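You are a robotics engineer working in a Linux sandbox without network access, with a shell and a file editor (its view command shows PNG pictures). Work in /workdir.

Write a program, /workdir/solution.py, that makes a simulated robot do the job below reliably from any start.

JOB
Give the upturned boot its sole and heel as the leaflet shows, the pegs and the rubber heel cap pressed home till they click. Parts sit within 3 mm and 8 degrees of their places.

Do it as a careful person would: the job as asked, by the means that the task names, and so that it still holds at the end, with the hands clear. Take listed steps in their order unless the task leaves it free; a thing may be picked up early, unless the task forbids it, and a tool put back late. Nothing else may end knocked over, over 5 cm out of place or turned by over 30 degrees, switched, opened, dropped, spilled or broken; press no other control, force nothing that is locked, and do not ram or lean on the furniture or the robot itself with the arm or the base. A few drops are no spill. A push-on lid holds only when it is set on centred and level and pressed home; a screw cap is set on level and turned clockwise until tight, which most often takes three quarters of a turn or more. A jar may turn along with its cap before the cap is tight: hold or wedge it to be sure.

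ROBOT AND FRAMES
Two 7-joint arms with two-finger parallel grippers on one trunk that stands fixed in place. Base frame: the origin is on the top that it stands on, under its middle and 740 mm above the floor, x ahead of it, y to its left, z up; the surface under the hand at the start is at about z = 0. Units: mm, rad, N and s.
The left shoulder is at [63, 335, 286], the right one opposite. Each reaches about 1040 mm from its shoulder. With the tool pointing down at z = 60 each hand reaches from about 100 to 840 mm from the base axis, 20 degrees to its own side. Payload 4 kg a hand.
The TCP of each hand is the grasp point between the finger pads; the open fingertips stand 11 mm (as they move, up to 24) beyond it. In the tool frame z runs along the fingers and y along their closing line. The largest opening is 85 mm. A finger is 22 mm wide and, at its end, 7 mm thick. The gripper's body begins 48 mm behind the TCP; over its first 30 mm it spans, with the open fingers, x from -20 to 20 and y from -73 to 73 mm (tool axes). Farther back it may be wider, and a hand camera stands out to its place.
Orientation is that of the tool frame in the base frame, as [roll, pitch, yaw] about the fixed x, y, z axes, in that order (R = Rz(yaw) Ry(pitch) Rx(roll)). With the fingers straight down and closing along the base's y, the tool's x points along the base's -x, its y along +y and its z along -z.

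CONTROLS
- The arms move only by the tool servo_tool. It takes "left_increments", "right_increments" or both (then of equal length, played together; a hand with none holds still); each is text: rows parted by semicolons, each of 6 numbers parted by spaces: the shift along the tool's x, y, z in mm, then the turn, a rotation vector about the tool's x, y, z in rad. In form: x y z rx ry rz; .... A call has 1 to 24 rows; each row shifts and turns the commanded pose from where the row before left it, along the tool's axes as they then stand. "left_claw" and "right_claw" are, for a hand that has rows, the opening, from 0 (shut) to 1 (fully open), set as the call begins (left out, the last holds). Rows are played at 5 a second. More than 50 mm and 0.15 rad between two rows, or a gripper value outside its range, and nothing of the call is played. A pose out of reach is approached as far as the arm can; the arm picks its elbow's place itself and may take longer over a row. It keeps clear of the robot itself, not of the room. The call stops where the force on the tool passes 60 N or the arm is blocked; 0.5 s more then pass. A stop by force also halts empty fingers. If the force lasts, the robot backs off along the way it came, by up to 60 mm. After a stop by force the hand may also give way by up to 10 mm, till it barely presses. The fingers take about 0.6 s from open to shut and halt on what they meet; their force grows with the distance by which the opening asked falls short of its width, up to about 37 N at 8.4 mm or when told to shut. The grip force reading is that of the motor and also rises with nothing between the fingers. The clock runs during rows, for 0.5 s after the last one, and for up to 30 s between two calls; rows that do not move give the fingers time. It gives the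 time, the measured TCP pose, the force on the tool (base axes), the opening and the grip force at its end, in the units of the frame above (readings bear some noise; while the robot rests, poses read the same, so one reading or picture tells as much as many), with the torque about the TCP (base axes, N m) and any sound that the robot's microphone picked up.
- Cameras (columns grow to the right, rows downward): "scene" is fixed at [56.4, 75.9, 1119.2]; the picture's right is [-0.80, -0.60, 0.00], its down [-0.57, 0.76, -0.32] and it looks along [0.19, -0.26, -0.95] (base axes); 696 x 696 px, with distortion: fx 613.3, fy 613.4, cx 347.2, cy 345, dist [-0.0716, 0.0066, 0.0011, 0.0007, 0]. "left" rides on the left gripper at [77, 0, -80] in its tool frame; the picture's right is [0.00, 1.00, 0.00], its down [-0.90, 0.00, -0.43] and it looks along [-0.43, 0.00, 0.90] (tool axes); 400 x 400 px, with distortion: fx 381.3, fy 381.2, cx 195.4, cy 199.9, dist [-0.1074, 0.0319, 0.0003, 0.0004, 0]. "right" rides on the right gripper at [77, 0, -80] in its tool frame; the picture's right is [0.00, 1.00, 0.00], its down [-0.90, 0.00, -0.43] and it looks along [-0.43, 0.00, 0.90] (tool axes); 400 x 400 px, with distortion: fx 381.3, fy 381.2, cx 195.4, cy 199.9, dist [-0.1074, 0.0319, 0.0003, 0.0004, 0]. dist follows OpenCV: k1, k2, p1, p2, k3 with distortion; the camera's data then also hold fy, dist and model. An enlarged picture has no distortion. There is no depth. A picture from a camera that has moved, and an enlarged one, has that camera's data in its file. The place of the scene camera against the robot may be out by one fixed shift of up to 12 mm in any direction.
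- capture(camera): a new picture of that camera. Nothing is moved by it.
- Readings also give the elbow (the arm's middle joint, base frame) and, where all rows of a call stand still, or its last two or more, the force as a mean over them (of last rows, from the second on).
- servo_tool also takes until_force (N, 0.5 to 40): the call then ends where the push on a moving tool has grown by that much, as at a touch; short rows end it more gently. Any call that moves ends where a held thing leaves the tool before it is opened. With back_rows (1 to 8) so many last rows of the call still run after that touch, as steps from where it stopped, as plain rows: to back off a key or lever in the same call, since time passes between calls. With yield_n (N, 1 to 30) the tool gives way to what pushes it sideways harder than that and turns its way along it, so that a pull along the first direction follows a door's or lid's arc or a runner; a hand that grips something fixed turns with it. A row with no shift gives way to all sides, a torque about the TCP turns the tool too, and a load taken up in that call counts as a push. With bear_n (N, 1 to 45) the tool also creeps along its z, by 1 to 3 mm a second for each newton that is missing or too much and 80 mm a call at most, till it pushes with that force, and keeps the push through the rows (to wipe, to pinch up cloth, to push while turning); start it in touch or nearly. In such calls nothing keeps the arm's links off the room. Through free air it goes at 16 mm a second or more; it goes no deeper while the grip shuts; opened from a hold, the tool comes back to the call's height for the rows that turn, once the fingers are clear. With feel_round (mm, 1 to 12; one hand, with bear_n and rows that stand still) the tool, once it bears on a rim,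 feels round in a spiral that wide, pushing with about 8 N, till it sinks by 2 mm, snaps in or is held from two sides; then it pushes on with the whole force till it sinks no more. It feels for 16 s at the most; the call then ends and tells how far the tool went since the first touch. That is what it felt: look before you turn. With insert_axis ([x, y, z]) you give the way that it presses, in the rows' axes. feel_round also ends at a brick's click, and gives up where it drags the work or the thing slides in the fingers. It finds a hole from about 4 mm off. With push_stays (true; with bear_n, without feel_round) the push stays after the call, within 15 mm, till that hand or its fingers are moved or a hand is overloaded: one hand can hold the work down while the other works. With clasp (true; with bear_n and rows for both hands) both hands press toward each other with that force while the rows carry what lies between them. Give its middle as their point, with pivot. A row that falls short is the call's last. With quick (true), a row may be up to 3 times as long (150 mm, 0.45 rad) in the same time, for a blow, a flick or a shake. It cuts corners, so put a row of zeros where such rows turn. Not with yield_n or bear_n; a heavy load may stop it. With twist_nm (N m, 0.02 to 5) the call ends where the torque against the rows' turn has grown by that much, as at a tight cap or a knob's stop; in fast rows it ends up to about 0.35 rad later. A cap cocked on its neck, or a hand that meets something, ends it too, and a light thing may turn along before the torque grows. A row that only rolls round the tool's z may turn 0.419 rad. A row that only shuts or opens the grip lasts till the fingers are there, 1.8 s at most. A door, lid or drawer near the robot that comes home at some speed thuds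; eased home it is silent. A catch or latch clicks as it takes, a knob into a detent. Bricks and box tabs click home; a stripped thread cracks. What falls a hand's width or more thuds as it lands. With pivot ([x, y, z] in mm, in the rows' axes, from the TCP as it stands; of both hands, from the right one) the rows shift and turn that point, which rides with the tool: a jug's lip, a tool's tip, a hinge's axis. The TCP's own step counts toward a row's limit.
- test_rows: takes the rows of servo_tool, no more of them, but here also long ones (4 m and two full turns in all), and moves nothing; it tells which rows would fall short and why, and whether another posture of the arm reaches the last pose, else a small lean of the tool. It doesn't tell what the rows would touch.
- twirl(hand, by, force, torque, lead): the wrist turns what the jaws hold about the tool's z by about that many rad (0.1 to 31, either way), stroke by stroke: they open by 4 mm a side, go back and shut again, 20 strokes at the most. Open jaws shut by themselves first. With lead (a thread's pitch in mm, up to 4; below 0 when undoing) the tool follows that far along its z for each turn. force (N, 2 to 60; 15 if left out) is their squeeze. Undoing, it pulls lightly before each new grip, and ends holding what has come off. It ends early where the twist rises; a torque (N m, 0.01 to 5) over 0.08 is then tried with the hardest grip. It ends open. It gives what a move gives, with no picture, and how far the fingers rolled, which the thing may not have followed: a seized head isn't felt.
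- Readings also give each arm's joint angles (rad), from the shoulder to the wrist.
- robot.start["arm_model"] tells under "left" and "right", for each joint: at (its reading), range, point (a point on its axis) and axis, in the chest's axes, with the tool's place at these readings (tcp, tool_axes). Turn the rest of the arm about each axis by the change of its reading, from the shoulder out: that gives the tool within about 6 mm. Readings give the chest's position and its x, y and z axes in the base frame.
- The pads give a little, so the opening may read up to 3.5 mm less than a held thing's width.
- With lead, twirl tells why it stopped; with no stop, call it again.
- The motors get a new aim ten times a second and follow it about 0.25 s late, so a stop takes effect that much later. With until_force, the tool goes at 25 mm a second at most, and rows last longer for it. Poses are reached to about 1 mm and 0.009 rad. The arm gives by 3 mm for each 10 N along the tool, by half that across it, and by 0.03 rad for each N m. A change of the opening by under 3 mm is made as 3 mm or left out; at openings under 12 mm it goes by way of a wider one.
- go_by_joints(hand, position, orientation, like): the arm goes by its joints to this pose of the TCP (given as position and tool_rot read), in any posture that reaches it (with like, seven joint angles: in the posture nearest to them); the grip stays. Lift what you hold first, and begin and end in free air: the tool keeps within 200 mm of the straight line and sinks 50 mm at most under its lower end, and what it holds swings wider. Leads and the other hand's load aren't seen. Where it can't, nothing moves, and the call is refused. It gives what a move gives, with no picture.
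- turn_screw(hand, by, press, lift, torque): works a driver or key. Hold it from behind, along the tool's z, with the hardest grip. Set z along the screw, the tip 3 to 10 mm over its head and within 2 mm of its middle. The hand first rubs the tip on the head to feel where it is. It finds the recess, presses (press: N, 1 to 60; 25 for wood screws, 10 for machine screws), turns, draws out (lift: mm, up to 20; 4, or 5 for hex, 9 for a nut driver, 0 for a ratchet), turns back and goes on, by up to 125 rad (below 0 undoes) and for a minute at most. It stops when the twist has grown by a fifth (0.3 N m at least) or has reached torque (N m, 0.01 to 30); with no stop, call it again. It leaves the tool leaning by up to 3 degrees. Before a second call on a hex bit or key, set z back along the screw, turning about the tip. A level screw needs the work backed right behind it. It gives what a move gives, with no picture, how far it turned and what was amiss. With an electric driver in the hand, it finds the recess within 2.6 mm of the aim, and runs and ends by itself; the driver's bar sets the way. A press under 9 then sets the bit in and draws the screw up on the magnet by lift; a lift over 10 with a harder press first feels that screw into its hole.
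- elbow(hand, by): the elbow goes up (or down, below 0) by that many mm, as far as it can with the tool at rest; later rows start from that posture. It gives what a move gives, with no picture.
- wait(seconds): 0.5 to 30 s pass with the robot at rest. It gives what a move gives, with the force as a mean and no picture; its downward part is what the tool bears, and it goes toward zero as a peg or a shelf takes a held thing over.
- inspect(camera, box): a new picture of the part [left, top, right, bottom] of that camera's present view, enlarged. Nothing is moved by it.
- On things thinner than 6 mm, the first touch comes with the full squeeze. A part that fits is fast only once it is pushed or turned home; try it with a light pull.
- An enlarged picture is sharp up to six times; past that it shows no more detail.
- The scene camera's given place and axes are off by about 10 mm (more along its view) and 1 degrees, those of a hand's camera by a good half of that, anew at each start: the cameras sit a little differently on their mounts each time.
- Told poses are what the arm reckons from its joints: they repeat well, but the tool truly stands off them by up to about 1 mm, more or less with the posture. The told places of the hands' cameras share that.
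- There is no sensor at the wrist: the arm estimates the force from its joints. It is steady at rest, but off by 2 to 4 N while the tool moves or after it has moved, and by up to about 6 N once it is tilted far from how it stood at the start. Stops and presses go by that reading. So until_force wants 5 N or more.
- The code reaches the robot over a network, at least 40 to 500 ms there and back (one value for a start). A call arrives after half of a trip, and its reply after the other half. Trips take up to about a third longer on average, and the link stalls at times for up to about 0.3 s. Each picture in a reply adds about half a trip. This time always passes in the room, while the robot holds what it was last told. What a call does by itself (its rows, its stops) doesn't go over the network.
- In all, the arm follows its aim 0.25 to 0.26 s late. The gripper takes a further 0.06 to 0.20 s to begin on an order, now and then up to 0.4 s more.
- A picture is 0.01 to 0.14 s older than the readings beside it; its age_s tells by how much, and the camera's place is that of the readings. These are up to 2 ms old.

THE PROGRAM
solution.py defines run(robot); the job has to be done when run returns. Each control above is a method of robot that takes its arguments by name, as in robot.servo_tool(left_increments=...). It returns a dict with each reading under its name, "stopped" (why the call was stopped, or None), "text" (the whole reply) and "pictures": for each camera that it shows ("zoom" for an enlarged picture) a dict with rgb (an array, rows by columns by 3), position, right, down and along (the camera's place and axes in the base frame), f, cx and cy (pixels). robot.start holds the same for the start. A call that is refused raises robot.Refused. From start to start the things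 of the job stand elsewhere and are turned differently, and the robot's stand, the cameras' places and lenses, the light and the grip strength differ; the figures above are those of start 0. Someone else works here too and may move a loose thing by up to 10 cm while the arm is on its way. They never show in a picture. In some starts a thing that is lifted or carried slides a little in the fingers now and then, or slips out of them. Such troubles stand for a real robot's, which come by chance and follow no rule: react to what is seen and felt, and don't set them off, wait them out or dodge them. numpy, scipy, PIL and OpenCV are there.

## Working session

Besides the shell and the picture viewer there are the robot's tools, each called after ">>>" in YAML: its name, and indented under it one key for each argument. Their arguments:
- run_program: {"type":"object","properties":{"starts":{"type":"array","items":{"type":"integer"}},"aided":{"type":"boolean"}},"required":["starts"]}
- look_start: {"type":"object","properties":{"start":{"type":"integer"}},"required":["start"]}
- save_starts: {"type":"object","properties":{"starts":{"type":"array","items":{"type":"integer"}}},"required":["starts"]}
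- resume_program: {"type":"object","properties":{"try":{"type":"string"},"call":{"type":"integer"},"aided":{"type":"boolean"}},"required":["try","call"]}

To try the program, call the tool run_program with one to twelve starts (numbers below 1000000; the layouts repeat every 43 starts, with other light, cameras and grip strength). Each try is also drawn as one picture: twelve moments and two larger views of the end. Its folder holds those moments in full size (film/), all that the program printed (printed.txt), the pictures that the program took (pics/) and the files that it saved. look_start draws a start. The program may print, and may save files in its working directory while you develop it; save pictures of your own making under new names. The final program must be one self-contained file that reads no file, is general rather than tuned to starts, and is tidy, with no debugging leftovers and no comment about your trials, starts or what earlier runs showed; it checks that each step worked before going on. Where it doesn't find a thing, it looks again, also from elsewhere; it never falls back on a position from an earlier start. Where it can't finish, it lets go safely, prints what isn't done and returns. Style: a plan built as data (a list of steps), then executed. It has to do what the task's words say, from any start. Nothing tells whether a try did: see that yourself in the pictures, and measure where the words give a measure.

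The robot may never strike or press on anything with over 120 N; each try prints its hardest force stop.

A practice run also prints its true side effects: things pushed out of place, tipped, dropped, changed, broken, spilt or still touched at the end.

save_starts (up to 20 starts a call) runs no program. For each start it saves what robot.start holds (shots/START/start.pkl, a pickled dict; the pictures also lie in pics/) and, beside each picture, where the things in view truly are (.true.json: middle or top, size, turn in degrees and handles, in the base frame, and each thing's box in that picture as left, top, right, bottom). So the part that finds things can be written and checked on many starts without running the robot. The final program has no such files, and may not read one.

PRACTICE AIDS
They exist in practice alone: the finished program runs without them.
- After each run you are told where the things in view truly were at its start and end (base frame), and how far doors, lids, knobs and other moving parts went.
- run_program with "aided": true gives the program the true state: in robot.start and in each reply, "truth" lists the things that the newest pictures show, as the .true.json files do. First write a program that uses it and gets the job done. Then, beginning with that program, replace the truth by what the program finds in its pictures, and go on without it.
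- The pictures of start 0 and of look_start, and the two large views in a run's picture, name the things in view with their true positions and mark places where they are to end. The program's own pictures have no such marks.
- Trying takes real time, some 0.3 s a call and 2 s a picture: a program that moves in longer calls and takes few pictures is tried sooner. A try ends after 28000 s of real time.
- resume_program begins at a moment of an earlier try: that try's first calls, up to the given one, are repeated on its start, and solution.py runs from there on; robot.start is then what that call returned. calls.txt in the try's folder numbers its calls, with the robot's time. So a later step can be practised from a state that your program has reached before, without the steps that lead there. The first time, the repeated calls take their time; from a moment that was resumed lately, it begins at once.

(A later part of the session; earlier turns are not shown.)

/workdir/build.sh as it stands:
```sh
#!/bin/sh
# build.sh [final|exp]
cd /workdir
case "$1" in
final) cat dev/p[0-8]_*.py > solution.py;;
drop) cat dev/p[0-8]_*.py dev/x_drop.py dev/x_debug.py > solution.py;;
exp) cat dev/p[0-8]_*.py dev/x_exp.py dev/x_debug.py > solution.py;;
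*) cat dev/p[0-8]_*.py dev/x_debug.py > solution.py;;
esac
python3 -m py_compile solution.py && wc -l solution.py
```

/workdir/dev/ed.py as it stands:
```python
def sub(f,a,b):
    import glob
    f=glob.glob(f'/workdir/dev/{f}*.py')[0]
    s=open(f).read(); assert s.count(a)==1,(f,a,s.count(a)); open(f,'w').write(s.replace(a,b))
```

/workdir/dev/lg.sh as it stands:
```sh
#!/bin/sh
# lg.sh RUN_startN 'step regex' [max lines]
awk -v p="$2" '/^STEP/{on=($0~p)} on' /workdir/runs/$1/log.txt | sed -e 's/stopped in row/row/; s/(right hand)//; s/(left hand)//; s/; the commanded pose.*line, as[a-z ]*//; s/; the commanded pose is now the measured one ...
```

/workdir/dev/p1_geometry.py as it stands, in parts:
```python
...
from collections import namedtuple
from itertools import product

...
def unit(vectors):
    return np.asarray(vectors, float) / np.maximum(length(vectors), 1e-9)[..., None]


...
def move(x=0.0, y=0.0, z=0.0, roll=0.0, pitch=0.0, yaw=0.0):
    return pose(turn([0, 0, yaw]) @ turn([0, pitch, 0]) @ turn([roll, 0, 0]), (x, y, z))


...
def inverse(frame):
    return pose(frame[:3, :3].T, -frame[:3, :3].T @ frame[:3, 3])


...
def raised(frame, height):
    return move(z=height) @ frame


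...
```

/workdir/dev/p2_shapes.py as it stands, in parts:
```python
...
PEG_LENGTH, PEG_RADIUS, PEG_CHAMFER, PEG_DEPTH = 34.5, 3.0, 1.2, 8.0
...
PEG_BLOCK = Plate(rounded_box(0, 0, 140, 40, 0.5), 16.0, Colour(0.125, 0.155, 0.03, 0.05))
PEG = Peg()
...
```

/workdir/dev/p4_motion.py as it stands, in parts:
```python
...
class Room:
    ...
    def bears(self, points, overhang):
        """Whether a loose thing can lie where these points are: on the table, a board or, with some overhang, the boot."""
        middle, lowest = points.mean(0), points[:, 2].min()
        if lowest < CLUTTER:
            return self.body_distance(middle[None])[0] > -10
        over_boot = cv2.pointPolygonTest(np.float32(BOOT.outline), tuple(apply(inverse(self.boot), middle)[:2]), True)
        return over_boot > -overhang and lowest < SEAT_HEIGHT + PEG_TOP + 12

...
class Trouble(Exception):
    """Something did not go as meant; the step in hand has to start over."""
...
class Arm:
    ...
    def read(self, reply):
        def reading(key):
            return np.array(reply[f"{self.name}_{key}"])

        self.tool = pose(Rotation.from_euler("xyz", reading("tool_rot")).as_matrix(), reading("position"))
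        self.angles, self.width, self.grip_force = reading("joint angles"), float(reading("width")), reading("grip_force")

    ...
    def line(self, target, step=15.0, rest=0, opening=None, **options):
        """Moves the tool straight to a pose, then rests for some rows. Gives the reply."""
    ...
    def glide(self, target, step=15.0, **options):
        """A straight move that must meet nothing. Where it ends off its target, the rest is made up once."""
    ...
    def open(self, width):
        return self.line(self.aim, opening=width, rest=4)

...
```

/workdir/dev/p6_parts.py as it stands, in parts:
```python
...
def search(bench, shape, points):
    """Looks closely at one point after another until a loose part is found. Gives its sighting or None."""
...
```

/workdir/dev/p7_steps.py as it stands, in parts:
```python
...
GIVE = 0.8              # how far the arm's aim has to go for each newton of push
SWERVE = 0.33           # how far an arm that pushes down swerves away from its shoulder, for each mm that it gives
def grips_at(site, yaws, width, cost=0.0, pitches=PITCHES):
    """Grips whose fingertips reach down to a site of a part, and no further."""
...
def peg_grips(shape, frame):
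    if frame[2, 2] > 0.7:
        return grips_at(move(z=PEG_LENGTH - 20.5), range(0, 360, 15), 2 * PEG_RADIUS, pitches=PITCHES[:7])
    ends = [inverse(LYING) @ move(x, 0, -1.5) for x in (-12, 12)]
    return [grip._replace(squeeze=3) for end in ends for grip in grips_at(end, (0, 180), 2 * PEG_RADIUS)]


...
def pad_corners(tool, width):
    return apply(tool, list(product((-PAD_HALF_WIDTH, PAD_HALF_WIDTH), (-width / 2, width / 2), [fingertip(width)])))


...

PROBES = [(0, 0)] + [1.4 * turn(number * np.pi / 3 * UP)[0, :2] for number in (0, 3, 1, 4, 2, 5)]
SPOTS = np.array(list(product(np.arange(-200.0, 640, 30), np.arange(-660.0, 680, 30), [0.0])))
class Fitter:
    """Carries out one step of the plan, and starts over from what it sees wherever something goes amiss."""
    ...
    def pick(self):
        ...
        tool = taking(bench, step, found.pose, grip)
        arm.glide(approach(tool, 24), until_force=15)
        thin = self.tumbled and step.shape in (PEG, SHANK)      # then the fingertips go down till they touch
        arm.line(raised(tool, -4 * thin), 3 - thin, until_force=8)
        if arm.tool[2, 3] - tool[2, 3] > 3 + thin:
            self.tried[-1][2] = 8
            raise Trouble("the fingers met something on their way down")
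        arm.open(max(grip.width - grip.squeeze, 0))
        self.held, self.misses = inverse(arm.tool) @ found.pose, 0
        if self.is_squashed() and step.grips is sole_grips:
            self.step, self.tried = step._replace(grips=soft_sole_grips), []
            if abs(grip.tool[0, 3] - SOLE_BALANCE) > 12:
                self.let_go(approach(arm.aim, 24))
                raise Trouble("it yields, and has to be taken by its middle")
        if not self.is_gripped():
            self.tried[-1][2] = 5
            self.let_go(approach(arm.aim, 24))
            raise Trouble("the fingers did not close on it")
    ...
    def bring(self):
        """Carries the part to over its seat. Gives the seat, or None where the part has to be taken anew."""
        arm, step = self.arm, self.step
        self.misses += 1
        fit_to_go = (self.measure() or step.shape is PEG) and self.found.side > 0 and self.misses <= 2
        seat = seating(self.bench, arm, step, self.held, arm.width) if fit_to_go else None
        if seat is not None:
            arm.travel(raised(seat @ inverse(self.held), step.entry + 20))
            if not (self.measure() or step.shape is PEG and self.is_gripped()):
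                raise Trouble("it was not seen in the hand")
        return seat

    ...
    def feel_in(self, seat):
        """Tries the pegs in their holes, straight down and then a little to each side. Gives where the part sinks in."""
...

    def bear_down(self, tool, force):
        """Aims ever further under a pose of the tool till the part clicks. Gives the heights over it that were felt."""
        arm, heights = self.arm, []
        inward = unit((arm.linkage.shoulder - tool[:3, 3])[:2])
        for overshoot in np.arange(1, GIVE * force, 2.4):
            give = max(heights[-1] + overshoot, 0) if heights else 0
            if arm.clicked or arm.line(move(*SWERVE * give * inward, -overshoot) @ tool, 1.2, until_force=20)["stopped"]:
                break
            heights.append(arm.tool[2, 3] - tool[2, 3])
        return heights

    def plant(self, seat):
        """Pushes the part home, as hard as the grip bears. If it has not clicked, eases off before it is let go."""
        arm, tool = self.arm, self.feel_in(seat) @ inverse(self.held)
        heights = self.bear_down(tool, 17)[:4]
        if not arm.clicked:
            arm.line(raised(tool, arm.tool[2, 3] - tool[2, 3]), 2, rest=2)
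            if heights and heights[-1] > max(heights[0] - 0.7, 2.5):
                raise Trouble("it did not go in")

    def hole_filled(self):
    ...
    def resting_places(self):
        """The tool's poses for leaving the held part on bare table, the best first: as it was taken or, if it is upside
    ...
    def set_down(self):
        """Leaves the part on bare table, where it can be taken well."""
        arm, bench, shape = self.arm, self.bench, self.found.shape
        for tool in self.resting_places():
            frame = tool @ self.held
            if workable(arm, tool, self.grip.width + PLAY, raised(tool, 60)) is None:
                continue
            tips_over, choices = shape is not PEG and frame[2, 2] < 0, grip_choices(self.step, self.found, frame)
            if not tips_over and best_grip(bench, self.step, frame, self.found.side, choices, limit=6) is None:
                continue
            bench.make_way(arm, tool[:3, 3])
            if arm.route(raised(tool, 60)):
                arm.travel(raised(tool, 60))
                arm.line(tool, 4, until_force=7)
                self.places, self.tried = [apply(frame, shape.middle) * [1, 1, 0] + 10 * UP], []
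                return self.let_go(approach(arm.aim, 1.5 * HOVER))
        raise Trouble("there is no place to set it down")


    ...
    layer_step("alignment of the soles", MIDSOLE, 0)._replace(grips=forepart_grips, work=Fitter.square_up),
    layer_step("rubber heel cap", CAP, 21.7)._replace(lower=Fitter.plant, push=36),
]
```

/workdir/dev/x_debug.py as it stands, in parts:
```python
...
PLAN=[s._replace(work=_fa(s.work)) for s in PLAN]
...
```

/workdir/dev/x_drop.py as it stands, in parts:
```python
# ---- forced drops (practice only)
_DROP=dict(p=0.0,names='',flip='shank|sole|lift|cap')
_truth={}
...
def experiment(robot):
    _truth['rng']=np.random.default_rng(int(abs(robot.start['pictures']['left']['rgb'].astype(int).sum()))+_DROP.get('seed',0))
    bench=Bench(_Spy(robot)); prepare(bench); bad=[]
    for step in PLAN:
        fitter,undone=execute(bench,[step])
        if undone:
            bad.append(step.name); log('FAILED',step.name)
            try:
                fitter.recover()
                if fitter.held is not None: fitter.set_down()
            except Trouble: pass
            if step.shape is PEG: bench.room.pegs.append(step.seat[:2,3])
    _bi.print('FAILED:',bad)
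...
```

```bash
cd /workdir/dev; cat > /tmp/e1.py <<'E'
from ed import *
sub('p7','''    return [grip._replace(squeeze=3) for end in ends for grip in grips_at(end, (0, 180), 2 * PEG_RADIUS)]''',
'''    return [grip for end in ends for grip in grips_at(end, (0, 180), 2 * PEG_RADIUS)]''')
sub('p7','''    def bear_down(self, tool, force):
        """Aims ever further under a pose of the tool till the part clicks. Gives the heights over it that were felt."""
        arm, heights = self.arm, []
        inward = unit((arm.linkage.shoulder - tool[:3, 3])[:2])
        for overshoot in np.arange(1, GIVE * force, 2.4):
            give = max(heights[-1] + overshoot, 0) if heights else 0
            if arm.clicked or arm.line(move(*SWERVE * give * inward, -overshoot) @ tool, 1.2, until_force=20)["stopped"]:
                break
            heights.append(arm.tool[2, 3] - tool[2, 3])
        return heights

    def plant(self, seat):
        """Pushes the part home, as hard as the grip bears. If it has not clicked, eases off before it is let go."""
        arm, tool = self.arm, self.feel_in(seat) @ inverse(self.held)
        heights = self.bear_down(tool, 17)[:4]
        if not arm.clicked:
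            arm.line(raised(tool, arm.tool[2, 3] - tool[2, 3]), 2, rest=2)
            if heights and heights[-1] > max(heights[0] - 0.7, 2.5):
                raise Trouble("it did not go in")
''','''    def push(self, tool, overshoot, give, step, **options):
        """Aims some way under a pose of the tool, and against the swerve of an arm that gives by so much."""
        inward = unit((self.arm.linkage.shoulder - tool[:3, 3])[:2])
        return self.arm.line(move(*SWERVE * give * inward, -overshoot) @ tool, step, **options)

    def ease_off(self, tool):
        self.arm.line(raised(tool, self.arm.tool[2, 3] - tool[2, 3]), 2, rest=2)

    def bear_down(self, tool, force):
        """Aims ever further under a pose of the tool till the part clicks. Gives the heights over it that were felt."""
        arm, heights = self.arm, []
        for overshoot in np.arange(1, GIVE * force, 2.4):
            give = max(heights[-1] + overshoot, 0) if heights else 0
            if arm.clicked or self.push(tool, overshoot, give, 1.2, until_force=20)["stopped"]:
                break
            heights.append(arm.tool[2, 3] - tool[2, 3])
        return heights

    def plant(self, seat):
        """Drives a peg home with a brisk stroke, which a grip bears better than a slow one. It is held till it clicks."""
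        arm, tool = self.arm, self.feel_in(seat) @ inverse(self.held)
        for overshoot in (9, 13):
            if not arm.clicked:
                self.push(tool, overshoot, overshoot, 30, rest=1, quick=True)
        self.ease_off(tool)
        if not arm.clicked:
            self.misses = MOST_MISSES
            arm.glide(raised(tool, 25), 3)
            raise Trouble("it slid in the fingers and did not click")

    def cap(self, seat):
        """Pushes the cap onto the pegs as hard as the grip bears; the fingertips do the rest once it is let go."""
        tool = self.feel_in(seat) @ inverse(self.held)
        heights = self.bear_down(tool, 17)[:4]
        self.ease_off(tool)
        if not self.arm.clicked and heights and heights[-1] > max(heights[0] - 0.7, 2.5):
            raise Trouble("it did not go onto the pegs")
''')
sub('p7','self.misses <= 2','self.misses <= MOST_MISSES')
sub('p7','''PROBES = [''','''MOST_MISSES = 2
PROBES = [''')
sub('p7','_replace(lower=Fitter.plant, push=36)','_replace(lower=Fitter.cap, push=36)')
sub('p7','''        self.held, self.misses = inverse(arm.tool) @ found.pose, 0
''','''        self.held, self.misses, self.found = inverse(arm.tool) @ found.pose, 0, self.found._replace(pose=found.pose)
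''')
sub('p7','''        """Leaves the part on bare table, where it can be taken well."""
        arm, bench, shape = self.arm, self.bench, self.found.shape
        for tool in self.resting_places():
''','''        """Leaves the part where it can be taken well: on bare table or, if it is a peg from the block, in its slot."""
        arm, bench, (shape, _, taken, _, _) = self.arm, self.bench, self.found
        slot = taken @ inverse(self.held)
        slots = [raised(slot, max(PEG_BLOCK.top + 1 - pad_corners(slot, arm.width)[:, 2].min(), 0))]
        for tool in chain(slots * int(shape is PEG and taken[2, 2] > 0.7), self.resting_places()):
''')
sub('p1','import product','import chain, product')
E
PYTHONPATH=. python3 /tmp/e1.py; head -12 p1*.py; cd ..; ./build.sh; python3 -c "import solution"
```

```text
"""Gives the upturned boot its pegs, shank, filler, soles, heel lifts and heel cap.

The hands' cameras find each part by its colour and outline and measure its pose by its edges. Each part is measured
where it lies, again in the fingers, and once more on the boot. Lengths are in mm, poses are 4 x 4 matrices.
"""
from collections import namedtuple
from itertools import chain, product

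import cv2
import numpy as np
from scipy.interpolate import CubicSpline
from scipy.linalg import block_diag
1895 solution.py
```

```bash
cd /workdir; python3 - <<'E'
s=open('dev/x_drop.py').read()
s=s.replace("_DROP=dict(p=0.0,names='',flip='shank|sole|lift|cap')","_DROP=dict(p=0.0,names='',flip='',only='peg')")
s=s.replace("    for step in PLAN:\n","    for step in [s for s in PLAN if __import__('re').search(_DROP.get('only',''),s.name)]:\n")
open('dev/x_drop.py','w').write(s)
E
./build.sh drop; cat build.sh
```

```text
1967 solution.py
#!/bin/sh
# build.sh [final|exp]
cd /workdir
case "$1" in
final) cat dev/p[0-8]_*.py > solution.py;;
drop) cat dev/p[0-8]_*.py dev/x_drop.py dev/x_debug.py > solution.py;;
exp) cat dev/p[0-8]_*.py dev/x_exp.py dev/x_debug.py > solution.py;;
*) cat dev/p[0-8]_*.py dev/x_debug.py > solution.py;;
esac
python3 -m py_compile solution.py && wc -l solution.py
```

>>> run_program:
  starts: [31,28,34,17]
  aided: true

```text
start 31: the program ran to its end; ended at 417 s after 209 calls; force stops 0; side effects: none; picture: runs/065_start31/film.png
truly, at the start (base frame, mm): leather midsole middle [357.0, 354.0, 22.0], turned -83.0 degrees; rubber outsole middle [194.0, 203.0, 9.0], turned -9.0 degrees; brown heel lift middle [450.0, -334.0, 19.0], turned -97.0 degrees; cream heel lift middle [469.0, -165.0, 19.0], turned -97.0 degrees; red heel lift middle [459.0, -250.0, 19.0], turned -97.0 degrees; steel shank middle [370.0, -155.0, 19.0], turned -97.0 degrees; cork filler middle [360.0, -239.0, 19.0], turned -97.0 degrees; rubber heel cap middle [350.0, -323.0, 21.0], turned -97.0 degrees; leaflet middle [633.0, 58.0, 133.0], turned -90.0 degrees
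truly, at the end (base frame, mm): leather midsole middle [357.0, 354.0, 22.0], turned -83.0 degrees; rubber outsole middle [194.0, 203.0, 9.0], turned -9.0 degrees; brown heel lift middle [450.0, -334.0, 19.0], turned -97.0 degrees; cream heel lift middle [469.0, -165.0, 19.0], turned -97.0 degrees; red heel lift middle [459.0, -250.0, 19.0], turned -97.0 degrees; steel shank middle [370.0, -155.0, 19.0], turned -97.0 degrees; cork filler middle [360.0, -239.0, 19.0], turned -97.0 degrees; beech peg middle [305.0, 104.0, 152.0], turned -90.0 degrees; beech peg middle [328.0, 105.0, 153.0], turned -90.0 degrees; beech peg middle [318.0, 126.0, 152.0], turned -75.0 degrees; rubber heel cap middle [350.0, -323.0, 21.0], turned -97.0 degrees; sole board middle [285.0, 319.0, 14.0], turned -71.0 degrees; leaflet middle [633.0, 58.0, 133.0], turned -90.0 degrees; peg block middle [156.0, -92.0, 8.0], turned -106.0 degrees; heel board middle [405.0, -245.0, 9.0], turned -97.0 degrees
FAILED: []
peg 1: it slid in the fingers and did not click @186 | peg 1: set_down @187 | peg 2: it slid in the fingers and did not click @274x2 | peg 2: set_down @276x2 | peg 3: probe [1.4 0. ] @411

start 28: the program ran to its end; ended at 253 s after 121 calls; force stops 0; side effects: none; picture: runs/065_start28/film.png
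truly, at the start (base frame, mm): leather midsole middle [462.0, 302.0, 14.0], turned -116.0 degrees; rubber outsole middle [282.0, 387.0, 15.0], turned -132.0 degrees; brown heel lift middle [459.0, -352.0, 19.0], turned -86.0 degrees; cream heel lift middle [446.0, -183.0, 19.0], turned -86.0 degrees; red heel lift middle [453.0, -268.0, 19.0], turned -86.0 degrees; steel shank middle [347.0, -192.0, 19.0], turned -86.0 degrees; cork filler middle [353.0, -276.0, 19.0], turned -86.0 degrees; beech peg middle [238.0, -123.0, 21.0], turned -127.0 degrees; beech peg middle [214.0, -154.0, 21.0], turned -127.0 degrees; beech peg middle [189.0, -186.0, 21.0], turned -127.0 degrees; rubber heel cap middle [359.0, -361.0, 21.0], turned -86.0 degrees; leaflet middle [642.0, 120.0, 133.0], turned -91.0 degrees; heel board middle [398.0, -273.0, 9.0], turned -86.0 degrees
truly, at the end (base frame, mm): leather midsole middle [462.0, 302.0, 14.0], turned -116.0 degrees; rubber outsole middle [282.0, 387.0, 15.0], turned -132.0 degrees; brown heel lift middle [459.0, -352.0, 19.0], turned -86.0 degrees; cream heel lift middle [446.0, -183.0, 19.0], turned -86.0 degrees; red heel lift middle [453.0, -268.0, 19.0], turned -86.0 degrees; steel shank middle [347.0, -192.0, 19.0], turned -86.0 degrees; cork filler middle [353.0, -276.0, 19.0], turned -86.0 degrees; beech peg middle [304.0, 103.0, 153.0], turned -87.0 degrees; beech peg middle [329.0, 104.0, 152.0], turned -140.0 degrees; beech peg middle [317.0, 126.0, 152.0], turned -120.0 degrees; rubber heel cap middle [359.0, -361.0, 21.0], turned -86.0 degrees; sole board middle [357.0, 314.0, 14.0], turned -117.0 degrees; leaflet middle [642.0, 120.0, 133.0], turned -91.0 degrees; peg block middle [214.0, -154.0, 8.0], turned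 -128.0 degrees
FAILED: []
peg 1: probe [ 0.7 -1.2] @160

start 34: the program ran to its end; ended at 260 s after 124 calls; force stops 0; side effects: none; picture: runs/065_start34/film.png
truly, at the start (base frame, mm): leather midsole middle [416.0, 461.0, 13.0], turned 104.0 degrees; rubber outsole middle [203.0, 446.0, 14.0], turned -157.0 degrees; brown heel lift middle [479.0, -247.0, 19.0], turned -93.0 degrees; cream heel lift middle [487.0, -77.0, 19.0], turned -93.0 degrees; red heel lift middle [483.0, -163.0, 19.0], turned -93.0 degrees; steel shank middle [387.0, -74.0, 19.0], turned -93.0 degrees; cork filler middle [384.0, -159.0, 19.0], turned -93.0 degrees; beech peg middle [162.0, -7.0, 21.0], turned -71.0 degrees; beech peg middle [174.0, -45.0, 21.0], turned -71.0 degrees; beech peg middle [187.0, -82.0, 21.0], turned -71.0 degrees; rubber heel cap middle [380.0, -244.0, 21.0], turned -93.0 degrees; heel board middle [429.0, -161.0, 9.0], turned -93.0 degrees; leaflet middle [595.0, 206.0, 133.0], turned -89.0 degrees
truly, at the end (base frame, mm): leather midsole middle [416.0, 461.0, 13.0], turned 104.0 degrees; rubber outsole middle [203.0, 446.0, 14.0], turned -157.0 degrees; brown heel lift middle [479.0, -247.0, 19.0], turned -93.0 degrees; cream heel lift middle [487.0, -77.0, 19.0], turned -93.0 degrees; red heel lift middle [483.0, -163.0, 19.0], turned -93.0 degrees; steel shank middle [387.0, -74.0, 19.0], turned -93.0 degrees; cork filler middle [384.0, -159.0, 19.0], turned -93.0 degrees; beech peg middle [305.0, 204.0, 152.0], turned -90.0 degrees; beech peg middle [329.0, 204.0, 152.0], turned -90.0 degrees; beech peg middle [317.0, 226.0, 152.0], turned -80.0 degrees; rubber heel cap middle [380.0, -244.0, 21.0], turned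 -93.0 degrees; sole board middle [311.0, 433.0, 14.0], turned -110.0 degrees; leaflet middle [595.0, 206.0, 133.0], turned -89.0 degrees; peg block middle [175.0, -45.0, 8.0], turned -71.0 degrees
FAILED: []
peg 3: the right hand stop in row 5: LEFT; the commanded pose is @211

start 17: the program ran to its end; ended at 239 s after 109 calls; force stops 0; side effects: none; picture: runs/065_start17/film.png
truly, at the start (base frame, mm): leather midsole middle [174.0, 90.0, 5.0], turned -56.0 degrees; rubber outsole middle [292.0, 308.0, 12.0], turned 52.0 degrees; brown heel lift middle [465.0, -338.0, 19.0], turned -93.0 degrees; cream heel lift middle [473.0, -169.0, 19.0], turned -93.0 degrees; red heel lift middle [469.0, -254.0, 19.0], turned -93.0 degrees; steel shank middle [373.0, -165.0, 19.0], turned -93.0 degrees; cork filler middle [369.0, -250.0, 19.0], turned -93.0 degrees; beech peg middle [240.0, -117.0, 21.0], turned -87.0 degrees; beech peg middle [242.0, -157.0, 21.0], turned -87.0 degrees; beech peg middle [244.0, -197.0, 21.0], turned -87.0 degrees; rubber heel cap middle [365.0, -335.0, 21.0], turned -93.0 degrees; leaflet middle [641.0, 67.0, 133.0], turned -90.0 degrees; spindle middle [396.0, -806.0, 24.0], turned -90.0 degrees
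truly, at the end (base frame, mm): leather midsole middle [174.0, 90.0, 5.0], turned -56.0 degrees; rubber outsole middle [292.0, 308.0, 12.0], turned 52.0 degrees; brown heel lift middle [465.0, -338.0, 19.0], turned -93.0 degrees; cream heel lift middle [473.0, -169.0, 19.0], turned -93.0 degrees; red heel lift middle [469.0, -254.0, 19.0], turned -93.0 degrees; steel shank middle [373.0, -165.0, 19.0], turned -93.0 degrees; cork filler middle [369.0, -250.0, 19.0], turned -93.0 degrees; beech peg middle [305.0, 104.0, 152.0], turned -45.0 degrees; beech peg middle [329.0, 104.0, 152.0], turned -105.0 degrees; beech peg middle [317.0, 126.0, 152.0], turned -45.0 degrees; rubber heel cap middle [365.0, -335.0, 21.0], turned -93.0 degrees; sole board middle [411.0, 305.0, 14.0], turned -85.0 degrees; leaflet middle [641.0, 67.0, 133.0], turned -90.0 degrees; peg block middle [242.0, -157.0, 8.0], turned -87.0 degrees; heel board middle [414.0, -252.0, 9.0], turned -93.0 degrees
FAILED: []
```

```bash
cd /workdir; for s in 31 28 34; do echo == $s; grep -B1 -A1 -h "quick" runs/065_start$s/log.txt | sed -e 's/  */ /g' | cut -c1-170 | grep -v "^--" | awk '/quick|depth/' ; done; dev/lg.sh 065_start34 'peg 3' 40 180 | tail -28
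```

```text
== 31
 depth 3.2
 r line t180 #67 [303.8 101.4 164.2] err [ 2.99 0.02 -5.6 -0.21 0.38 -0.23] w6.1/20 F[ 0. 2. 12.] {'quick': 1.0} 
 r line t181 #68 [303.1 100.2 160.2] err [ 3.27 -0.22 -7.09 -0.21 0.38 -0.23] w6.1/21 F[ 0. 2. 15.] {'quick': 1.0} 
 depth 3.0
 l line t237 #98 [303.5 105.3 162.7] err [ 2.64 -0.16 -4.56 -0.17 0.3 0.18] w5.8/20 F[ 1. -1. 11.] {'quick': 1.0} heard: snap
 depth 2.8
 l line t269 #119 [327.4 105.3 163.4] err [ 3. -0.21 -4.24 -0.02 0.43 -0.09] w5.8/20 F[ 0. -2. 9.] {'quick': 1.0} 
 l line t270 #120 [326.4 106.1 159.4] err [ 4.19 -0.34 -7.73 -0.02 0.54 -0.09] w5.8/21 F[ 3. -2. 16.] {'quick': 1.0} 
 depth 3.7
 l line t323 #151 [328.1 105. 162.8] err [ 2.28 -0.28 -4.9 0.33 0.54 0.09] w5.8/20 F[ 0. -0. 9.] {'quick': 1.0} 
 l line t324 #152 [327.1 105.8 158.8] err [ 3.53 -0.44 -8.49 0.21 0.54 0.2 ] w5.8/20 F[-0. -1. 16.] {'quick': 1.0} 
 depth 3.6
 l line t376 #182 [327.4 105.7 172.4] err [ 1.61 -0.13 -3.64 0.27 0.3 -0.22] w5.8/20 F[1. 0. 6.] {'quick': 1.0} heard: snap
 l line t412 #206 [316.3 128.1 164.3] err [ 3.23 0.97 -4.6 -0.31 0.7 -0.03] w5.8/20 F[ 1. -3. 8.] {'quick': 1.0} heard: snap
== 28
 r line t161 #69 [304.6 100.6 162.6] err [ 1.95 -1.14 -6.96 0.21 0.5 0.04] w6.0/21 F[-0. 1. 12.] {'quick': 1.0} 
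 r line t162 #70 [304. 99.5 158.6] err [ 3.27 -1.16 -8.37 0.21 0.5 0.04] w6.0/21 F[-1. 2. 12.] {'quick': 1.0} heard: snap
 depth 2.8
 r line t200 #91 [327.8 101.7 166.3] err [ 1.1 -1.21 -4.42 0.2 0.63 -0.18] w6.0/21 F[-0. 2. 7.] {'quick': 1.0} heard: snap
 depth 3.1
 l line t248 #118 [314.4 128.9 163.6] err [ 2.1 -1.67 -4.59 0.27 0.33 -0.06] w5.6/22 F[ 1. -1. 7.] {'quick': 1.0} heard: snap
== 34
 depth 3.2
 r line t152 #62 [304.3 201.1 164.2] err [ 2.29 -0.58 -7.35 0.06 0.73 -0. ] w5.9/23 F[-1. 1. 12.] {'quick': 1.0} heard: snap
 depth 2.3
 r line t187 #83 [328.7 201.4 163.8] err [ 2.18 -0.98 -7.61 0.36 0.71 -0.07] w5.5/23 F[-1. 1. 11.] {'quick': 1.0} heard: snap
 depth 3.9
 l line t255 #121 [313.8 226.5 163.4] err [ 1.41 -2.48 -6.25 0.77 0.42 -0.16] w5.9/23 F[ 4. 1. 14.] {'quick': 1.0} heard: snap
 r line t210 #96 [187.8 -83.2 41.9] err [ 0.01 0.28 0.08 -0.1 -0.14 -0.06] w5.5/24 F[-1. -0. 2.] {'opening': 0.0} 
 r line t211 #97 [187.8 -83.2 86.9] err [-0.43 -0.08 9.38 -0.1 -0.08 -0.06] w0.0/20 F[-2. -0. 1.] row 5 : the held thing left the tool 
>>> peg 3: the right hand was stopped on its way: row 5 : the held thing left the tool
 r travel t217 #99 [ 320.8 -260.1 330. ] err [-0.14 0.15 -0.2 0.21 -0.17 -0.01] w0.0/20 F[-0. 1. 0.] 
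 l travel t221 #100 [291.3 229.8 222.7] err [-0.14 0.33 0.62 0.1 0.23 -0.2 ] w85.1/0 F[1. 2. 2.] 
 r travel t224 #102 [ 427.1 -428.4 660. ] err [ 0.08 0.11 -0.45 0.09 -0.06 -0.08] w0.0/20 F[-1. -0. 1.] 
 l travel t229 #104 [178.5 -61.4 118.3] err [-0.25 0.3 0.16 -0.05 -0.12 -0.11] w85.1/0 F[0. 3. 0.] 
 fit35 PEG p[38] (186.79 -81.91 -7.03 | -0.00 -0.70 36.00) sup 0.97 moved [ 0.12 0.57 -7.03 -0. -0.7 -0. ]
 fit36 PEG p[39] (187.04 -80.99 -3.55 | 1.87 -0.78 35.99) sup 1.00 moved [ 0.77 0.04 3.46 1.87 -0.08 -0.01]
 TRUTH [305.0, 204.0, 152.0] y-90 t0 [329.0, 204.0, 152.0] y-90 t1 [187.0, -83.0, 21.0] y-71 t0 | found [187. -82. 17.] side 1
 grip left (0.00 -0.00 38.60 | 180.00 0.00 -105.00) pitch 0 cost 0.0 side 1 cpu 0.4
 l travel t232 #107 [187.8 -84.2 83.6] err [-0.08 -0.12 -0.24 -0.17 0.17 0.22] w85.1/0 F[0. 2. 1.] 
 l line t234 #108 [187.8 -84.2 83.6] err [-0.17 -0.15 -0.24 -0.17 0.17 0.22] w14.7/0 F[0. 2. 1.] {'opening': 15.0} 
 fit37 PEG p[39, 40] (187.26 -82.36 2.88 | 0.71 -0.36 36.01) sup 0.98 moved [-0.33 -0.46 2.91 -1.16 0.42 0.01]
 l line t236 #110 [187.4 -83.2 65.5] err [ 0.19 -0.25 0.18 -0.07 -0.02 0.17] w14.7/0 F[2. 2. 0.] u15 
 l line t240 #111 [187.3 -82.9 37.5] err [ 0.16 -0.2 -2.82 -0.07 -0.02 0.17] w14.7/0 F[1. 3. 0.] u8 row 14 : FORCE
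 l line t242 #112 [187.4 -82.9 40.3] err [ 0.35 -0.13 -0.2 -0.07 -0.02 0.17] w5.9/23 F[ 1. 2. -0.] {'opening': 0.0} 
 l line t243 #113 [187.4 -82.9 85.3] err [-0.38 -0.19 0.11 -0.07 -0.02 0.17] w5.9/23 F[ 1. 2. -1.] 
 fit38 PEG p[41] (187.27 -81.30 47.84 | 0.81 -0.57 35.99) sup 1.00 moved [ 0.32 0.14 0.25 0.1 -0.2 -0.01]
 l travel t250 #117 [317.3 225.6 200.3] err [-0.54 0.49 0.18 -0.08 0.11 -0.2 ] w5.9/23 F[0. 2. 0.] 
 fit39 PEG p[42] (317.51 226.71 162.64 | -0.17 -0.09 30.00) sup 0.93 moved [ 0.83 -0.23 -0.08 -0.08 -0.19 -0.04]
 l line t252 #119 [316.6 225.4 183.4] err [-0.12 0.43 0.27 0.13 0.14 -0.16] w5.9/23 F[0. 1. 0.] u10 
 l line t254 #120 [316.6 225.4 173.4] err [-0.25 -0.2 -3.14 0.43 0.08 -0.16] w5.9/23 F[1. 3. 7.] u8 
 depth 3.9
 l line t255 #121 [313.8 226.5 163.4] err [ 1.41 -2.48 -6.25 0.77 0.42 -0.16] w5.9/23 F[ 4. 1. 14.] {'quick': 1.0} heard: snap
 l line t257 #122 [316.6 225.4 169.6] err [-0.21 -0.42 -0.1 0.43 0.14 -0.16] w5.9/23 F[3. 2. 2.] 
 l line t258 #123 [316.6 225.4 169.6] err [-0.47 -0.17 -0.8 -0.04 0.2 -0.15] w14.7/0 F[ 0. 1. -0.] {'opening': 15.0} 
 l line t260 #124 [316.6 225.4 214.6] err [-0.31 0.39 -0.7 -0.04 0.31 -0.27] w14.7/0 F[ 1. 2. -1.] 
```

```bash
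cd /workdir; sed -i "s/^_DROP=.*/_DROP=dict(p=1.0,names='peg',flip='',only='peg')/" dev/x_drop.py; ./build.sh drop
```

```text
1967 solution.py
```

>>> run_program:
  starts: [33,38,39,40,42,21]
  aided: true

```text
start 33: the program ran to its end; ended at 66 s after 20 calls; force stops 0; side effects: none; picture: runs/066_start33/film.png
truly, at the start (base frame, mm): leather midsole middle [195.0, 142.0, 9.0], turned -131.0 degrees; rubber outsole middle [-137.0, 183.0, 18.0], turned 46.0 degrees; brown heel lift middle [494.0, -118.0, 19.0], turned -51.0 degrees; cream heel lift middle [387.0, 14.0, 19.0], turned -51.0 degrees; red heel lift middle [441.0, -53.0, 19.0], turned -51.0 degrees; steel shank middle [310.0, -50.0, 19.0], turned -51.0 degrees; cork filler middle [364.0, -116.0, 19.0], turned -51.0 degrees; rubber heel cap middle [416.0, -182.0, 21.0], turned -51.0 degrees; heel board middle [399.0, -87.0, 9.0], turned -51.0 degrees; leaflet middle [263.0, 358.0, 133.0], turned -44.0 degrees
truly, at the end (base frame, mm): leather midsole middle [195.0, 142.0, 9.0], turned -131.0 degrees; rubber outsole middle [-137.0, 183.0, 18.0], turned 46.0 degrees; brown heel lift middle [494.0, -118.0, 19.0], turned -51.0 degrees; cream heel lift middle [387.0, 14.0, 19.0], turned -51.0 degrees; red heel lift middle [441.0, -53.0, 19.0], turned -51.0 degrees; steel shank middle [310.0, -50.0, 19.0], turned -51.0 degrees; cork filler middle [364.0, -116.0, 19.0], turned -51.0 degrees; beech peg middle [139.0, -99.0, 21.0], turned -44.0 degrees; beech peg middle [168.0, -127.0, 21.0], turned -44.0 degrees; beech peg middle [197.0, -155.0, 21.0], turned -44.0 degrees; rubber heel cap middle [416.0, -182.0, 21.0], turned -51.0 degrees; peg block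 middle [168.0, -127.0, 8.0], turned -44.0 degrees; leaflet middle [263.0, 358.0, 133.0], turned -44.0 degrees; sole board middle [-123.0, 192.0, 14.0], turned -28.0 degrees; heel board middle [399.0, -87.0, 9.0], turned -51.0 degrees
, in prepare
    persist(f"truing the {arm.name} camera", bench.true_camera, arm)
    ~~~~~~~^^^^^^^^^^^^^^^^^^^^^^^^^^^^^^^^^^^^^^^^^^^^^^^^^^^^^^^^^
  File "solution.py", line 1750, in persist
    raise Trouble(f"{name} did not succeed")
<run_path>.Trouble: truing the right camera did not succeed
 @66

start 38: the program ran to its end; ended at 1023 s after 457 calls; force stops 0; side effects: none; picture: runs/066_start38/film.png
truly, at the start (base frame, mm): leather midsole middle [384.0, 384.0, 17.0], turned 29.0 degrees; rubber outsole middle [168.0, 82.0, 6.0], turned 154.0 degrees; brown heel lift middle [483.0, -279.0, 19.0], turned -86.0 degrees; cream heel lift middle [472.0, -110.0, 19.0], turned -86.0 degrees; red heel lift middle [478.0, -195.0, 19.0], turned -86.0 degrees; steel shank middle [373.0, -117.0, 19.0], turned -86.0 degrees; cork filler middle [378.0, -202.0, 19.0], turned -86.0 degrees; beech peg middle [174.0, -107.0, 21.0], turned -69.0 degrees; beech peg middle [188.0, -144.0, 21.0], turned -69.0 degrees; beech peg middle [203.0, -182.0, 21.0], turned -69.0 degrees; rubber heel cap middle [383.0, -287.0, 21.0], turned -86.0 degrees; leaflet middle [647.0, 69.0, 133.0], turned -89.0 degrees; peg block middle [188.0, -144.0, 8.0], turned -69.0 degrees; heel board middle [423.0, -199.0, 9.0], turned -86.0 degrees
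truly, at the end (base frame, mm): leather midsole middle [384.0, 384.0, 17.0], turned 29.0 degrees; rubber outsole middle [168.0, 82.0, 6.0], turned 154.0 degrees; brown heel lift middle [483.0, -279.0, 19.0], turned -86.0 degrees; cream heel lift middle [472.0, -110.0, 19.0], turned -86.0 degrees; red heel lift middle [478.0, -195.0, 19.0], turned -86.0 degrees; steel shank middle [373.0, -117.0, 19.0], turned -86.0 degrees; cork filler middle [378.0, -202.0, 19.0], turned -86.0 degrees; beech peg middle [144.0, -132.0, 3.0], turned 7.0 degrees; beech peg middle [305.0, 104.0, 152.0], turned 81.0 degrees; beech peg middle [329.0, 104.0, 152.0], turned 78.0 degrees; rubber heel cap middle [383.0, -287.0, 21.0], turned -86.0 degrees; peg block middle [188.0, -150.0, 8.0], turned -68.0 degrees; heel board middle [423.0, -199.0, 9.0], turned -86.0 degrees; spindle middle [396.0, -806.0, 24.0], turned -90.0 degrees; spindle board middle [352.0, -815.0, 13.0], turned -90.0 degrees
FAILED: ['peg 3']
peg 1: drop @150 | peg 1: it slid in the fingers and did not click @216 | peg 1: set_down @217 | refused @260x4 | peg 2: drop @348 | peg 3: the right hand did not get where it was sent @566 | peg 3: the fingers met something on their way down @613x5 | peg 3: it was not found @955

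start 39: the program ran to its end; ended at 526 s after 254 calls; force stops 0; side effects: none; picture: runs/066_start39/film.png
truly, at the start (base frame, mm): leather midsole middle [429.0, 346.0, 12.0], turned 7.0 degrees; rubber outsole middle [293.0, 496.0, 17.0], turned 96.0 degrees; brown heel lift middle [453.0, -211.0, 19.0], turned -88.0 degrees; cream heel lift middle [448.0, -41.0, 19.0], turned -88.0 degrees; red heel lift middle [450.0, -127.0, 19.0], turned -88.0 degrees; steel shank middle [348.0, -46.0, 19.0], turned -88.0 degrees; cork filler middle [351.0, -131.0, 19.0], turned -88.0 degrees; beech peg middle [244.0, -14.0, 21.0], turned -83.0 degrees; beech peg middle [249.0, -54.0, 21.0], turned -83.0 degrees; beech peg middle [254.0, -94.0, 21.0], turned -83.0 degrees; rubber heel cap middle [353.0, -215.0, 21.0], turned -88.0 degrees; heel board middle [396.0, -129.0, 9.0], turned -88.0 degrees; leaflet middle [646.0, 160.0, 133.0], turned -90.0 degrees
truly, at the end (base frame, mm): leather midsole middle [429.0, 346.0, 12.0], turned 7.0 degrees; rubber outsole middle [293.0, 496.0, 17.0], turned 96.0 degrees; brown heel lift middle [453.0, -211.0, 19.0], turned -88.0 degrees; red heel lift middle [450.0, -127.0, 19.0], turned -88.0 degrees; steel shank middle [345.0, -42.0, 19.0], turned -94.0 degrees; cork filler middle [350.0, -122.0, 19.0], turned -88.0 degrees; beech peg middle [170.0, 298.0, 3.0], turned 60.0 degrees; beech peg middle [329.0, 204.0, 152.0], turned 120.0 degrees; rubber heel cap middle [353.0, -216.0, 21.0], turned -88.0 degrees; sole board middle [386.0, 432.0, 14.0], turned -80.0 degrees; peg block middle [248.0, -53.0, 8.0], turned -83.0 degrees; heel board middle [396.0, -130.0, 9.0], turned -88.0 degrees
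FAILED: ['peg 3']
peg 1: drop @147 | peg 1: the fingers did not close on it @200 | peg 1: the left arm has no free way @241x2 | peg 1: the right arm stop: LEFT; the commanded pose is now the m @328 | peg 2: drop @407 | refused @461 | peg 3: no hand can take it where it lies @512x7

start 40: the program ran to its end; ended at 1616 s after 606 calls; force stops 0; side effects: none; picture: runs/066_start40/film.png
truly, at the start (base frame, mm): leather midsole middle [363.0, 403.0, 25.0], turned -85.0 degrees; rubber outsole middle [196.0, 436.0, 13.0], turned 12.0 degrees; brown heel lift middle [484.0, -172.0, 19.0], turned -89.0 degrees; cream heel lift middle [481.0, -2.0, 19.0], turned -89.0 degrees; red heel lift middle [483.0, -87.0, 19.0], turned -89.0 degrees; steel shank middle [381.0, -5.0, 19.0], turned -89.0 degrees; cork filler middle [383.0, -90.0, 19.0], turned -89.0 degrees; beech peg middle [219.0, 13.0, 21.0], turned -101.0 degrees; beech peg middle [211.0, -27.0, 21.0], turned -101.0 degrees; beech peg middle [203.0, -66.0, 21.0], turned -101.0 degrees; rubber heel cap middle [384.0, -175.0, 21.0], turned -89.0 degrees; heel board middle [428.0, -89.0, 9.0], turned -89.0 degrees; peg block middle [211.0, -27.0, 8.0], turned -101.0 degrees; leaflet middle [591.0, 287.0, 133.0], turned -78.0 degrees
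truly, at the end (base frame, mm): leather midsole middle [363.0, 403.0, 25.0], turned -85.0 degrees; rubber outsole middle [196.0, 436.0, 13.0], turned 12.0 degrees; brown heel lift middle [484.0, -172.0, 19.0], turned -89.0 degrees; cream heel lift middle [481.0, -2.0, 19.0], turned -89.0 degrees; red heel lift middle [483.0, -87.0, 19.0], turned -89.0 degrees; steel shank middle [381.0, -5.0, 19.0], turned -89.0 degrees; cork filler middle [383.0, -90.0, 19.0], turned -89.0 degrees; beech peg middle [305.0, 204.0, 152.0], turned -146.0 degrees; beech peg middle [248.0, 266.0, 3.0], turned -75.0 degrees; beech peg middle [329.0, 204.0, 152.0], turned -76.0 degrees; rubber heel cap middle [384.0, -175.0, 21.0], turned -89.0 degrees; spindle middle [396.0, -706.0, 24.0], turned -90.0 degrees; spindle board middle [352.0, -715.0, 13.0], turned -90.0 degrees; peg block middle [211.0, -24.0, 8.0], turned -100.0 degrees; link plate middle [335.0, -785.0, 20.0], turned 0.0 degrees; leaflet middle [585.0, -1000.0, 133.0], turned -90.0 degrees
FAILED: ['peg 3']
peg 1: drop @157 | peg 1: probe [-0.7 -1.2] @236 | peg 2: drop @279 | peg 2: it slid in the fingers and did not click @331 | peg 2: set_down @333 | peg 3: it was not found @662x3 | peg 3: the left arm has no free way @724 | peg 3: drop @813 | peg 3: the fingers met something on their way down @874x2 | refused @1513x3

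start 42: the program ran to its end; ended at 675 s after 327 calls; force stops 0; side effects: none; picture: runs/066_start42/film.png
truly, at the start (base frame, mm): leather midsole middle [327.0, 120.0, 12.0], turned 5.0 degrees; rubber outsole middle [228.0, 279.0, 12.0], turned -6.0 degrees; brown heel lift middle [478.0, -323.0, 19.0], turned -92.0 degrees; cream heel lift middle [485.0, -154.0, 19.0], turned -92.0 degrees; red heel lift middle [481.0, -239.0, 19.0], turned -92.0 degrees; steel shank middle [385.0, -151.0, 19.0], turned -92.0 degrees; cork filler middle [382.0, -236.0, 19.0], turned -92.0 degrees; beech peg middle [185.0, -236.0, 21.0], turned -79.0 degrees; rubber heel cap middle [378.0, -320.0, 21.0], turned -92.0 degrees; leaflet middle [646.0, 6.0, 133.0], turned -88.0 degrees; heel board middle [427.0, -238.0, 9.0], turned -92.0 degrees
truly, at the end (base frame, mm): leather midsole middle [327.0, 120.0, 12.0], turned 5.0 degrees; rubber outsole middle [228.0, 279.0, 12.0], turned -6.0 degrees; brown heel lift middle [478.0, -323.0, 19.0], turned -92.0 degrees; cream heel lift middle [485.0, -154.0, 19.0], turned -92.0 degrees; red heel lift middle [481.0, -239.0, 19.0], turned -92.0 degrees; steel shank middle [385.0, -151.0, 19.0], turned -92.0 degrees; cork filler middle [382.0, -236.0, 19.0], turned -92.0 degrees; beech peg middle [196.0, -146.0, 3.0], turned -6.0 degrees; beech peg middle [329.0, 54.0, 152.0], turned -40.0 degrees; rubber heel cap middle [378.0, -320.0, 21.0], turned -92.0 degrees; peg block middle [176.0, -203.0, 8.0], turned -78.0 degrees; heel board middle [427.0, -238.0, 9.0], turned -92.0 degrees; sole board middle [347.0, 280.0, 14.0], turned -74.0 degrees
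FAILED: ['peg 1', 'peg 3']
peg 1: the right hand stop in row 6: LEFT; the commanded pose is @151 | peg 1: drop @204 | peg 1: the fingers met something on their way down @228x5 | peg 2: drop @371 | refused @401 | peg 2: the left hand stop in row 4: LEFT; the commanded pose is  @405 | peg 3: the fingers met something on their way down @496x7

start 21: the program ran to its end; ended at 878 s after 324 calls; force stops 0; side effects: none; picture: runs/066_start21/film.png
truly, at the start (base frame, mm): leather midsole middle [301.0, 523.0, 18.0], turned 101.0 degrees; rubber outsole middle [230.0, 310.0, 6.0], turned 169.0 degrees; brown heel lift middle [460.0, -173.0, 19.0], turned -94.0 degrees; cream heel lift middle [471.0, -4.0, 19.0], turned -94.0 degrees; red heel lift middle [465.0, -89.0, 19.0], turned -94.0 degrees; steel shank middle [372.0, 1.0, 19.0], turned -94.0 degrees; cork filler middle [366.0, -83.0, 19.0], turned -94.0 degrees; rubber heel cap middle [360.0, -168.0, 21.0], turned -94.0 degrees; leaflet middle [632.0, 176.0, 133.0], turned -91.0 degrees; heel board middle [411.0, -86.0, 9.0], turned -94.0 degrees
truly, at the end (base frame, mm): leather midsole middle [301.0, 523.0, 18.0], turned 101.0 degrees; rubber outsole middle [230.0, 310.0, 6.0], turned 169.0 degrees; brown heel lift middle [460.0, -173.0, 19.0], turned -94.0 degrees; cream heel lift middle [471.0, -4.0, 19.0], turned -94.0 degrees; red heel lift middle [465.0, -89.0, 19.0], turned -94.0 degrees; steel shank middle [372.0, 1.0, 19.0], turned -94.0 degrees; cork filler middle [366.0, -83.0, 19.0], turned -94.0 degrees; beech peg middle [89.0, -17.0, 3.0], turned -54.0 degrees; beech peg middle [305.0, 204.0, 152.0], turned 6.0 degrees; beech peg middle [329.0, 204.0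, 152.0], turned 120.0 degrees; rubber heel cap middle [360.0, -168.0, 21.0], turned -94.0 degrees
FAILED: ['peg 3']
peg 1: drop @155 | peg 2: drop @244 | peg 3: it does not lie where it was seen @328x5 | peg 3: the fingers met something on their way down @356 | refused @875 | peg 3: the left hand did not get where it was sent @878
```

```bash
cd /workdir; cut -c1-200 runs/066_start33/log.txt | head -40; ls runs/066_start33 runs/*_start7 -d
```

```text
  l travel t10 #1 [400. 130. 470.] err [ 0.65  0.3   0.32 -0.12 -0.09  0.17] w85.2/0 F[-0. -0. -0.]   head pan, tilt: [0.206, 1.201]
   fit0 BOOT p[2] (65.11 105.83 144.03 | -0.13 -0.04 -45.31) sup 1.00 moved [-2.9   0.14  3.41 -0.13 -0.05  2.69]
  r travel t22 #5 [ 310. -280.  470.] err [ 0.1   0.1  -0.28  0.02  0.11 -0.16] w85.2/0 F[ 0. -1.  0.]   head pan, tilt: [0.206, 1.201]
  l travel t28 #7 [330. 230. 470.] err [ 0.08  0.    0.12  0.07  0.2  -0.21] w85.2/0 F[ 1.  0. -0.]   head pan, tilt: [0.206, 1.201]
  r travel t30 #9 [ 330. -330.  330.] err [ 0.    0.3   0.2   0.21 -0.   -0.17] w85.2/0 F[-0. -0. -0.]   head pan, tilt: [0.206, 1.201]
  l travel t35 #10 [121.6  22.2 268. ] err [-0.07  0.3   0.48  0.09  0.02 -0.  ] w85.2/0 F[ 0.  2. -1.]   head pan, tilt: [0.206, 1.201]
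   fit1 BOOT p[5] (66.19 101.08 142.67 | 0.02 -0.01 -45.37) sup 1.00 moved [-4.92  1.09 -1.4   0.02 -0.01 -3.37]
  l travel t43 #12 [197.7  67.6 264.8] err [-0.31 -0.16 -0.01  0.12 -0.19 -0.08] w85.2/0 F[-2.  5.  1.]   head pan, tilt: [0.206, 1.201]
   fit2 BOOT p[6] (64.64 99.52 142.13 | -0.62 -0.30 -45.30) sup 1.00 moved [-2.6   0.12 -0.07 -0.61 -0.31  2.69]
  l travel t53 #14 [139.   26.4 286.6] err [ 0.11 -0.65  0.35  0.21  0.    0.12] w85.2/0 F[-1.  3. -0.]   head pan, tilt: [0.206, 1.201]
   fit3 BOOT p[7] (63.96 101.21 142.71 | 0.05 -0.13 -45.01) sup 1.00 moved [-5.56 -0.02  0.28  0.05 -0.14 -3.01]
  l travel t64 #17 [ 99.8  62.5 198.6] err [ 0.22  0.24 -0.03  0.03 -0.   -0.19] w85.2/0 F[ 1. -1. -0.]   head pan, tilt: [0.206, 1.201]
   fit4 BOOT p[8] (63.82 100.48 142.20 | 0.10 -0.17 -44.98) sup 0.99 moved [ 0.31 -0.38  0.    0.1  -0.17  0.06]
  l travel t66 #19 [127.4  72.2 197.9] err [-0.39  0.42 -0.17  0.14  0.21 -0.09] w85.2/0 F[-2.  3. -0.]   head pan, tilt: [0.206, 1.201]
   fit5 BOOT p[9] (63.50 100.86 142.50 | 0.07 -0.15 -44.97) sup 1.00 moved [-0.26 -0.2   0.21  0.07 -0.15  0.02]
>>> Traceback (most recent call last):
  File "solution.py", line 1965, in run
    try: _run(robot)
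         ~~~~^^^^^^^
  File "solution.py", line 1830, in experiment
    bench=Bench(_Spy(robot)); prepare(bench); bad=[]
                              ~~~~~~~^^^^^^^
  File "solution.py", line 1756, in prepare
    persist(f"truing the {arm.name} camera", bench.true_camera, arm)
    ~~~~~~~^^^^^^^^^^^^^^^^^^^^^^^^^^^^^^^^^^^^^^^^^^^^^^^^^^^^^^^^^
  File "solution.py", line 1750, in persist
    raise Trouble(f"{name} did not succeed")
<run_path>.Trouble: truing the right camera did not succeed

runs/010_start7
runs/011_start7
runs/041_start7
runs/066_start33
```

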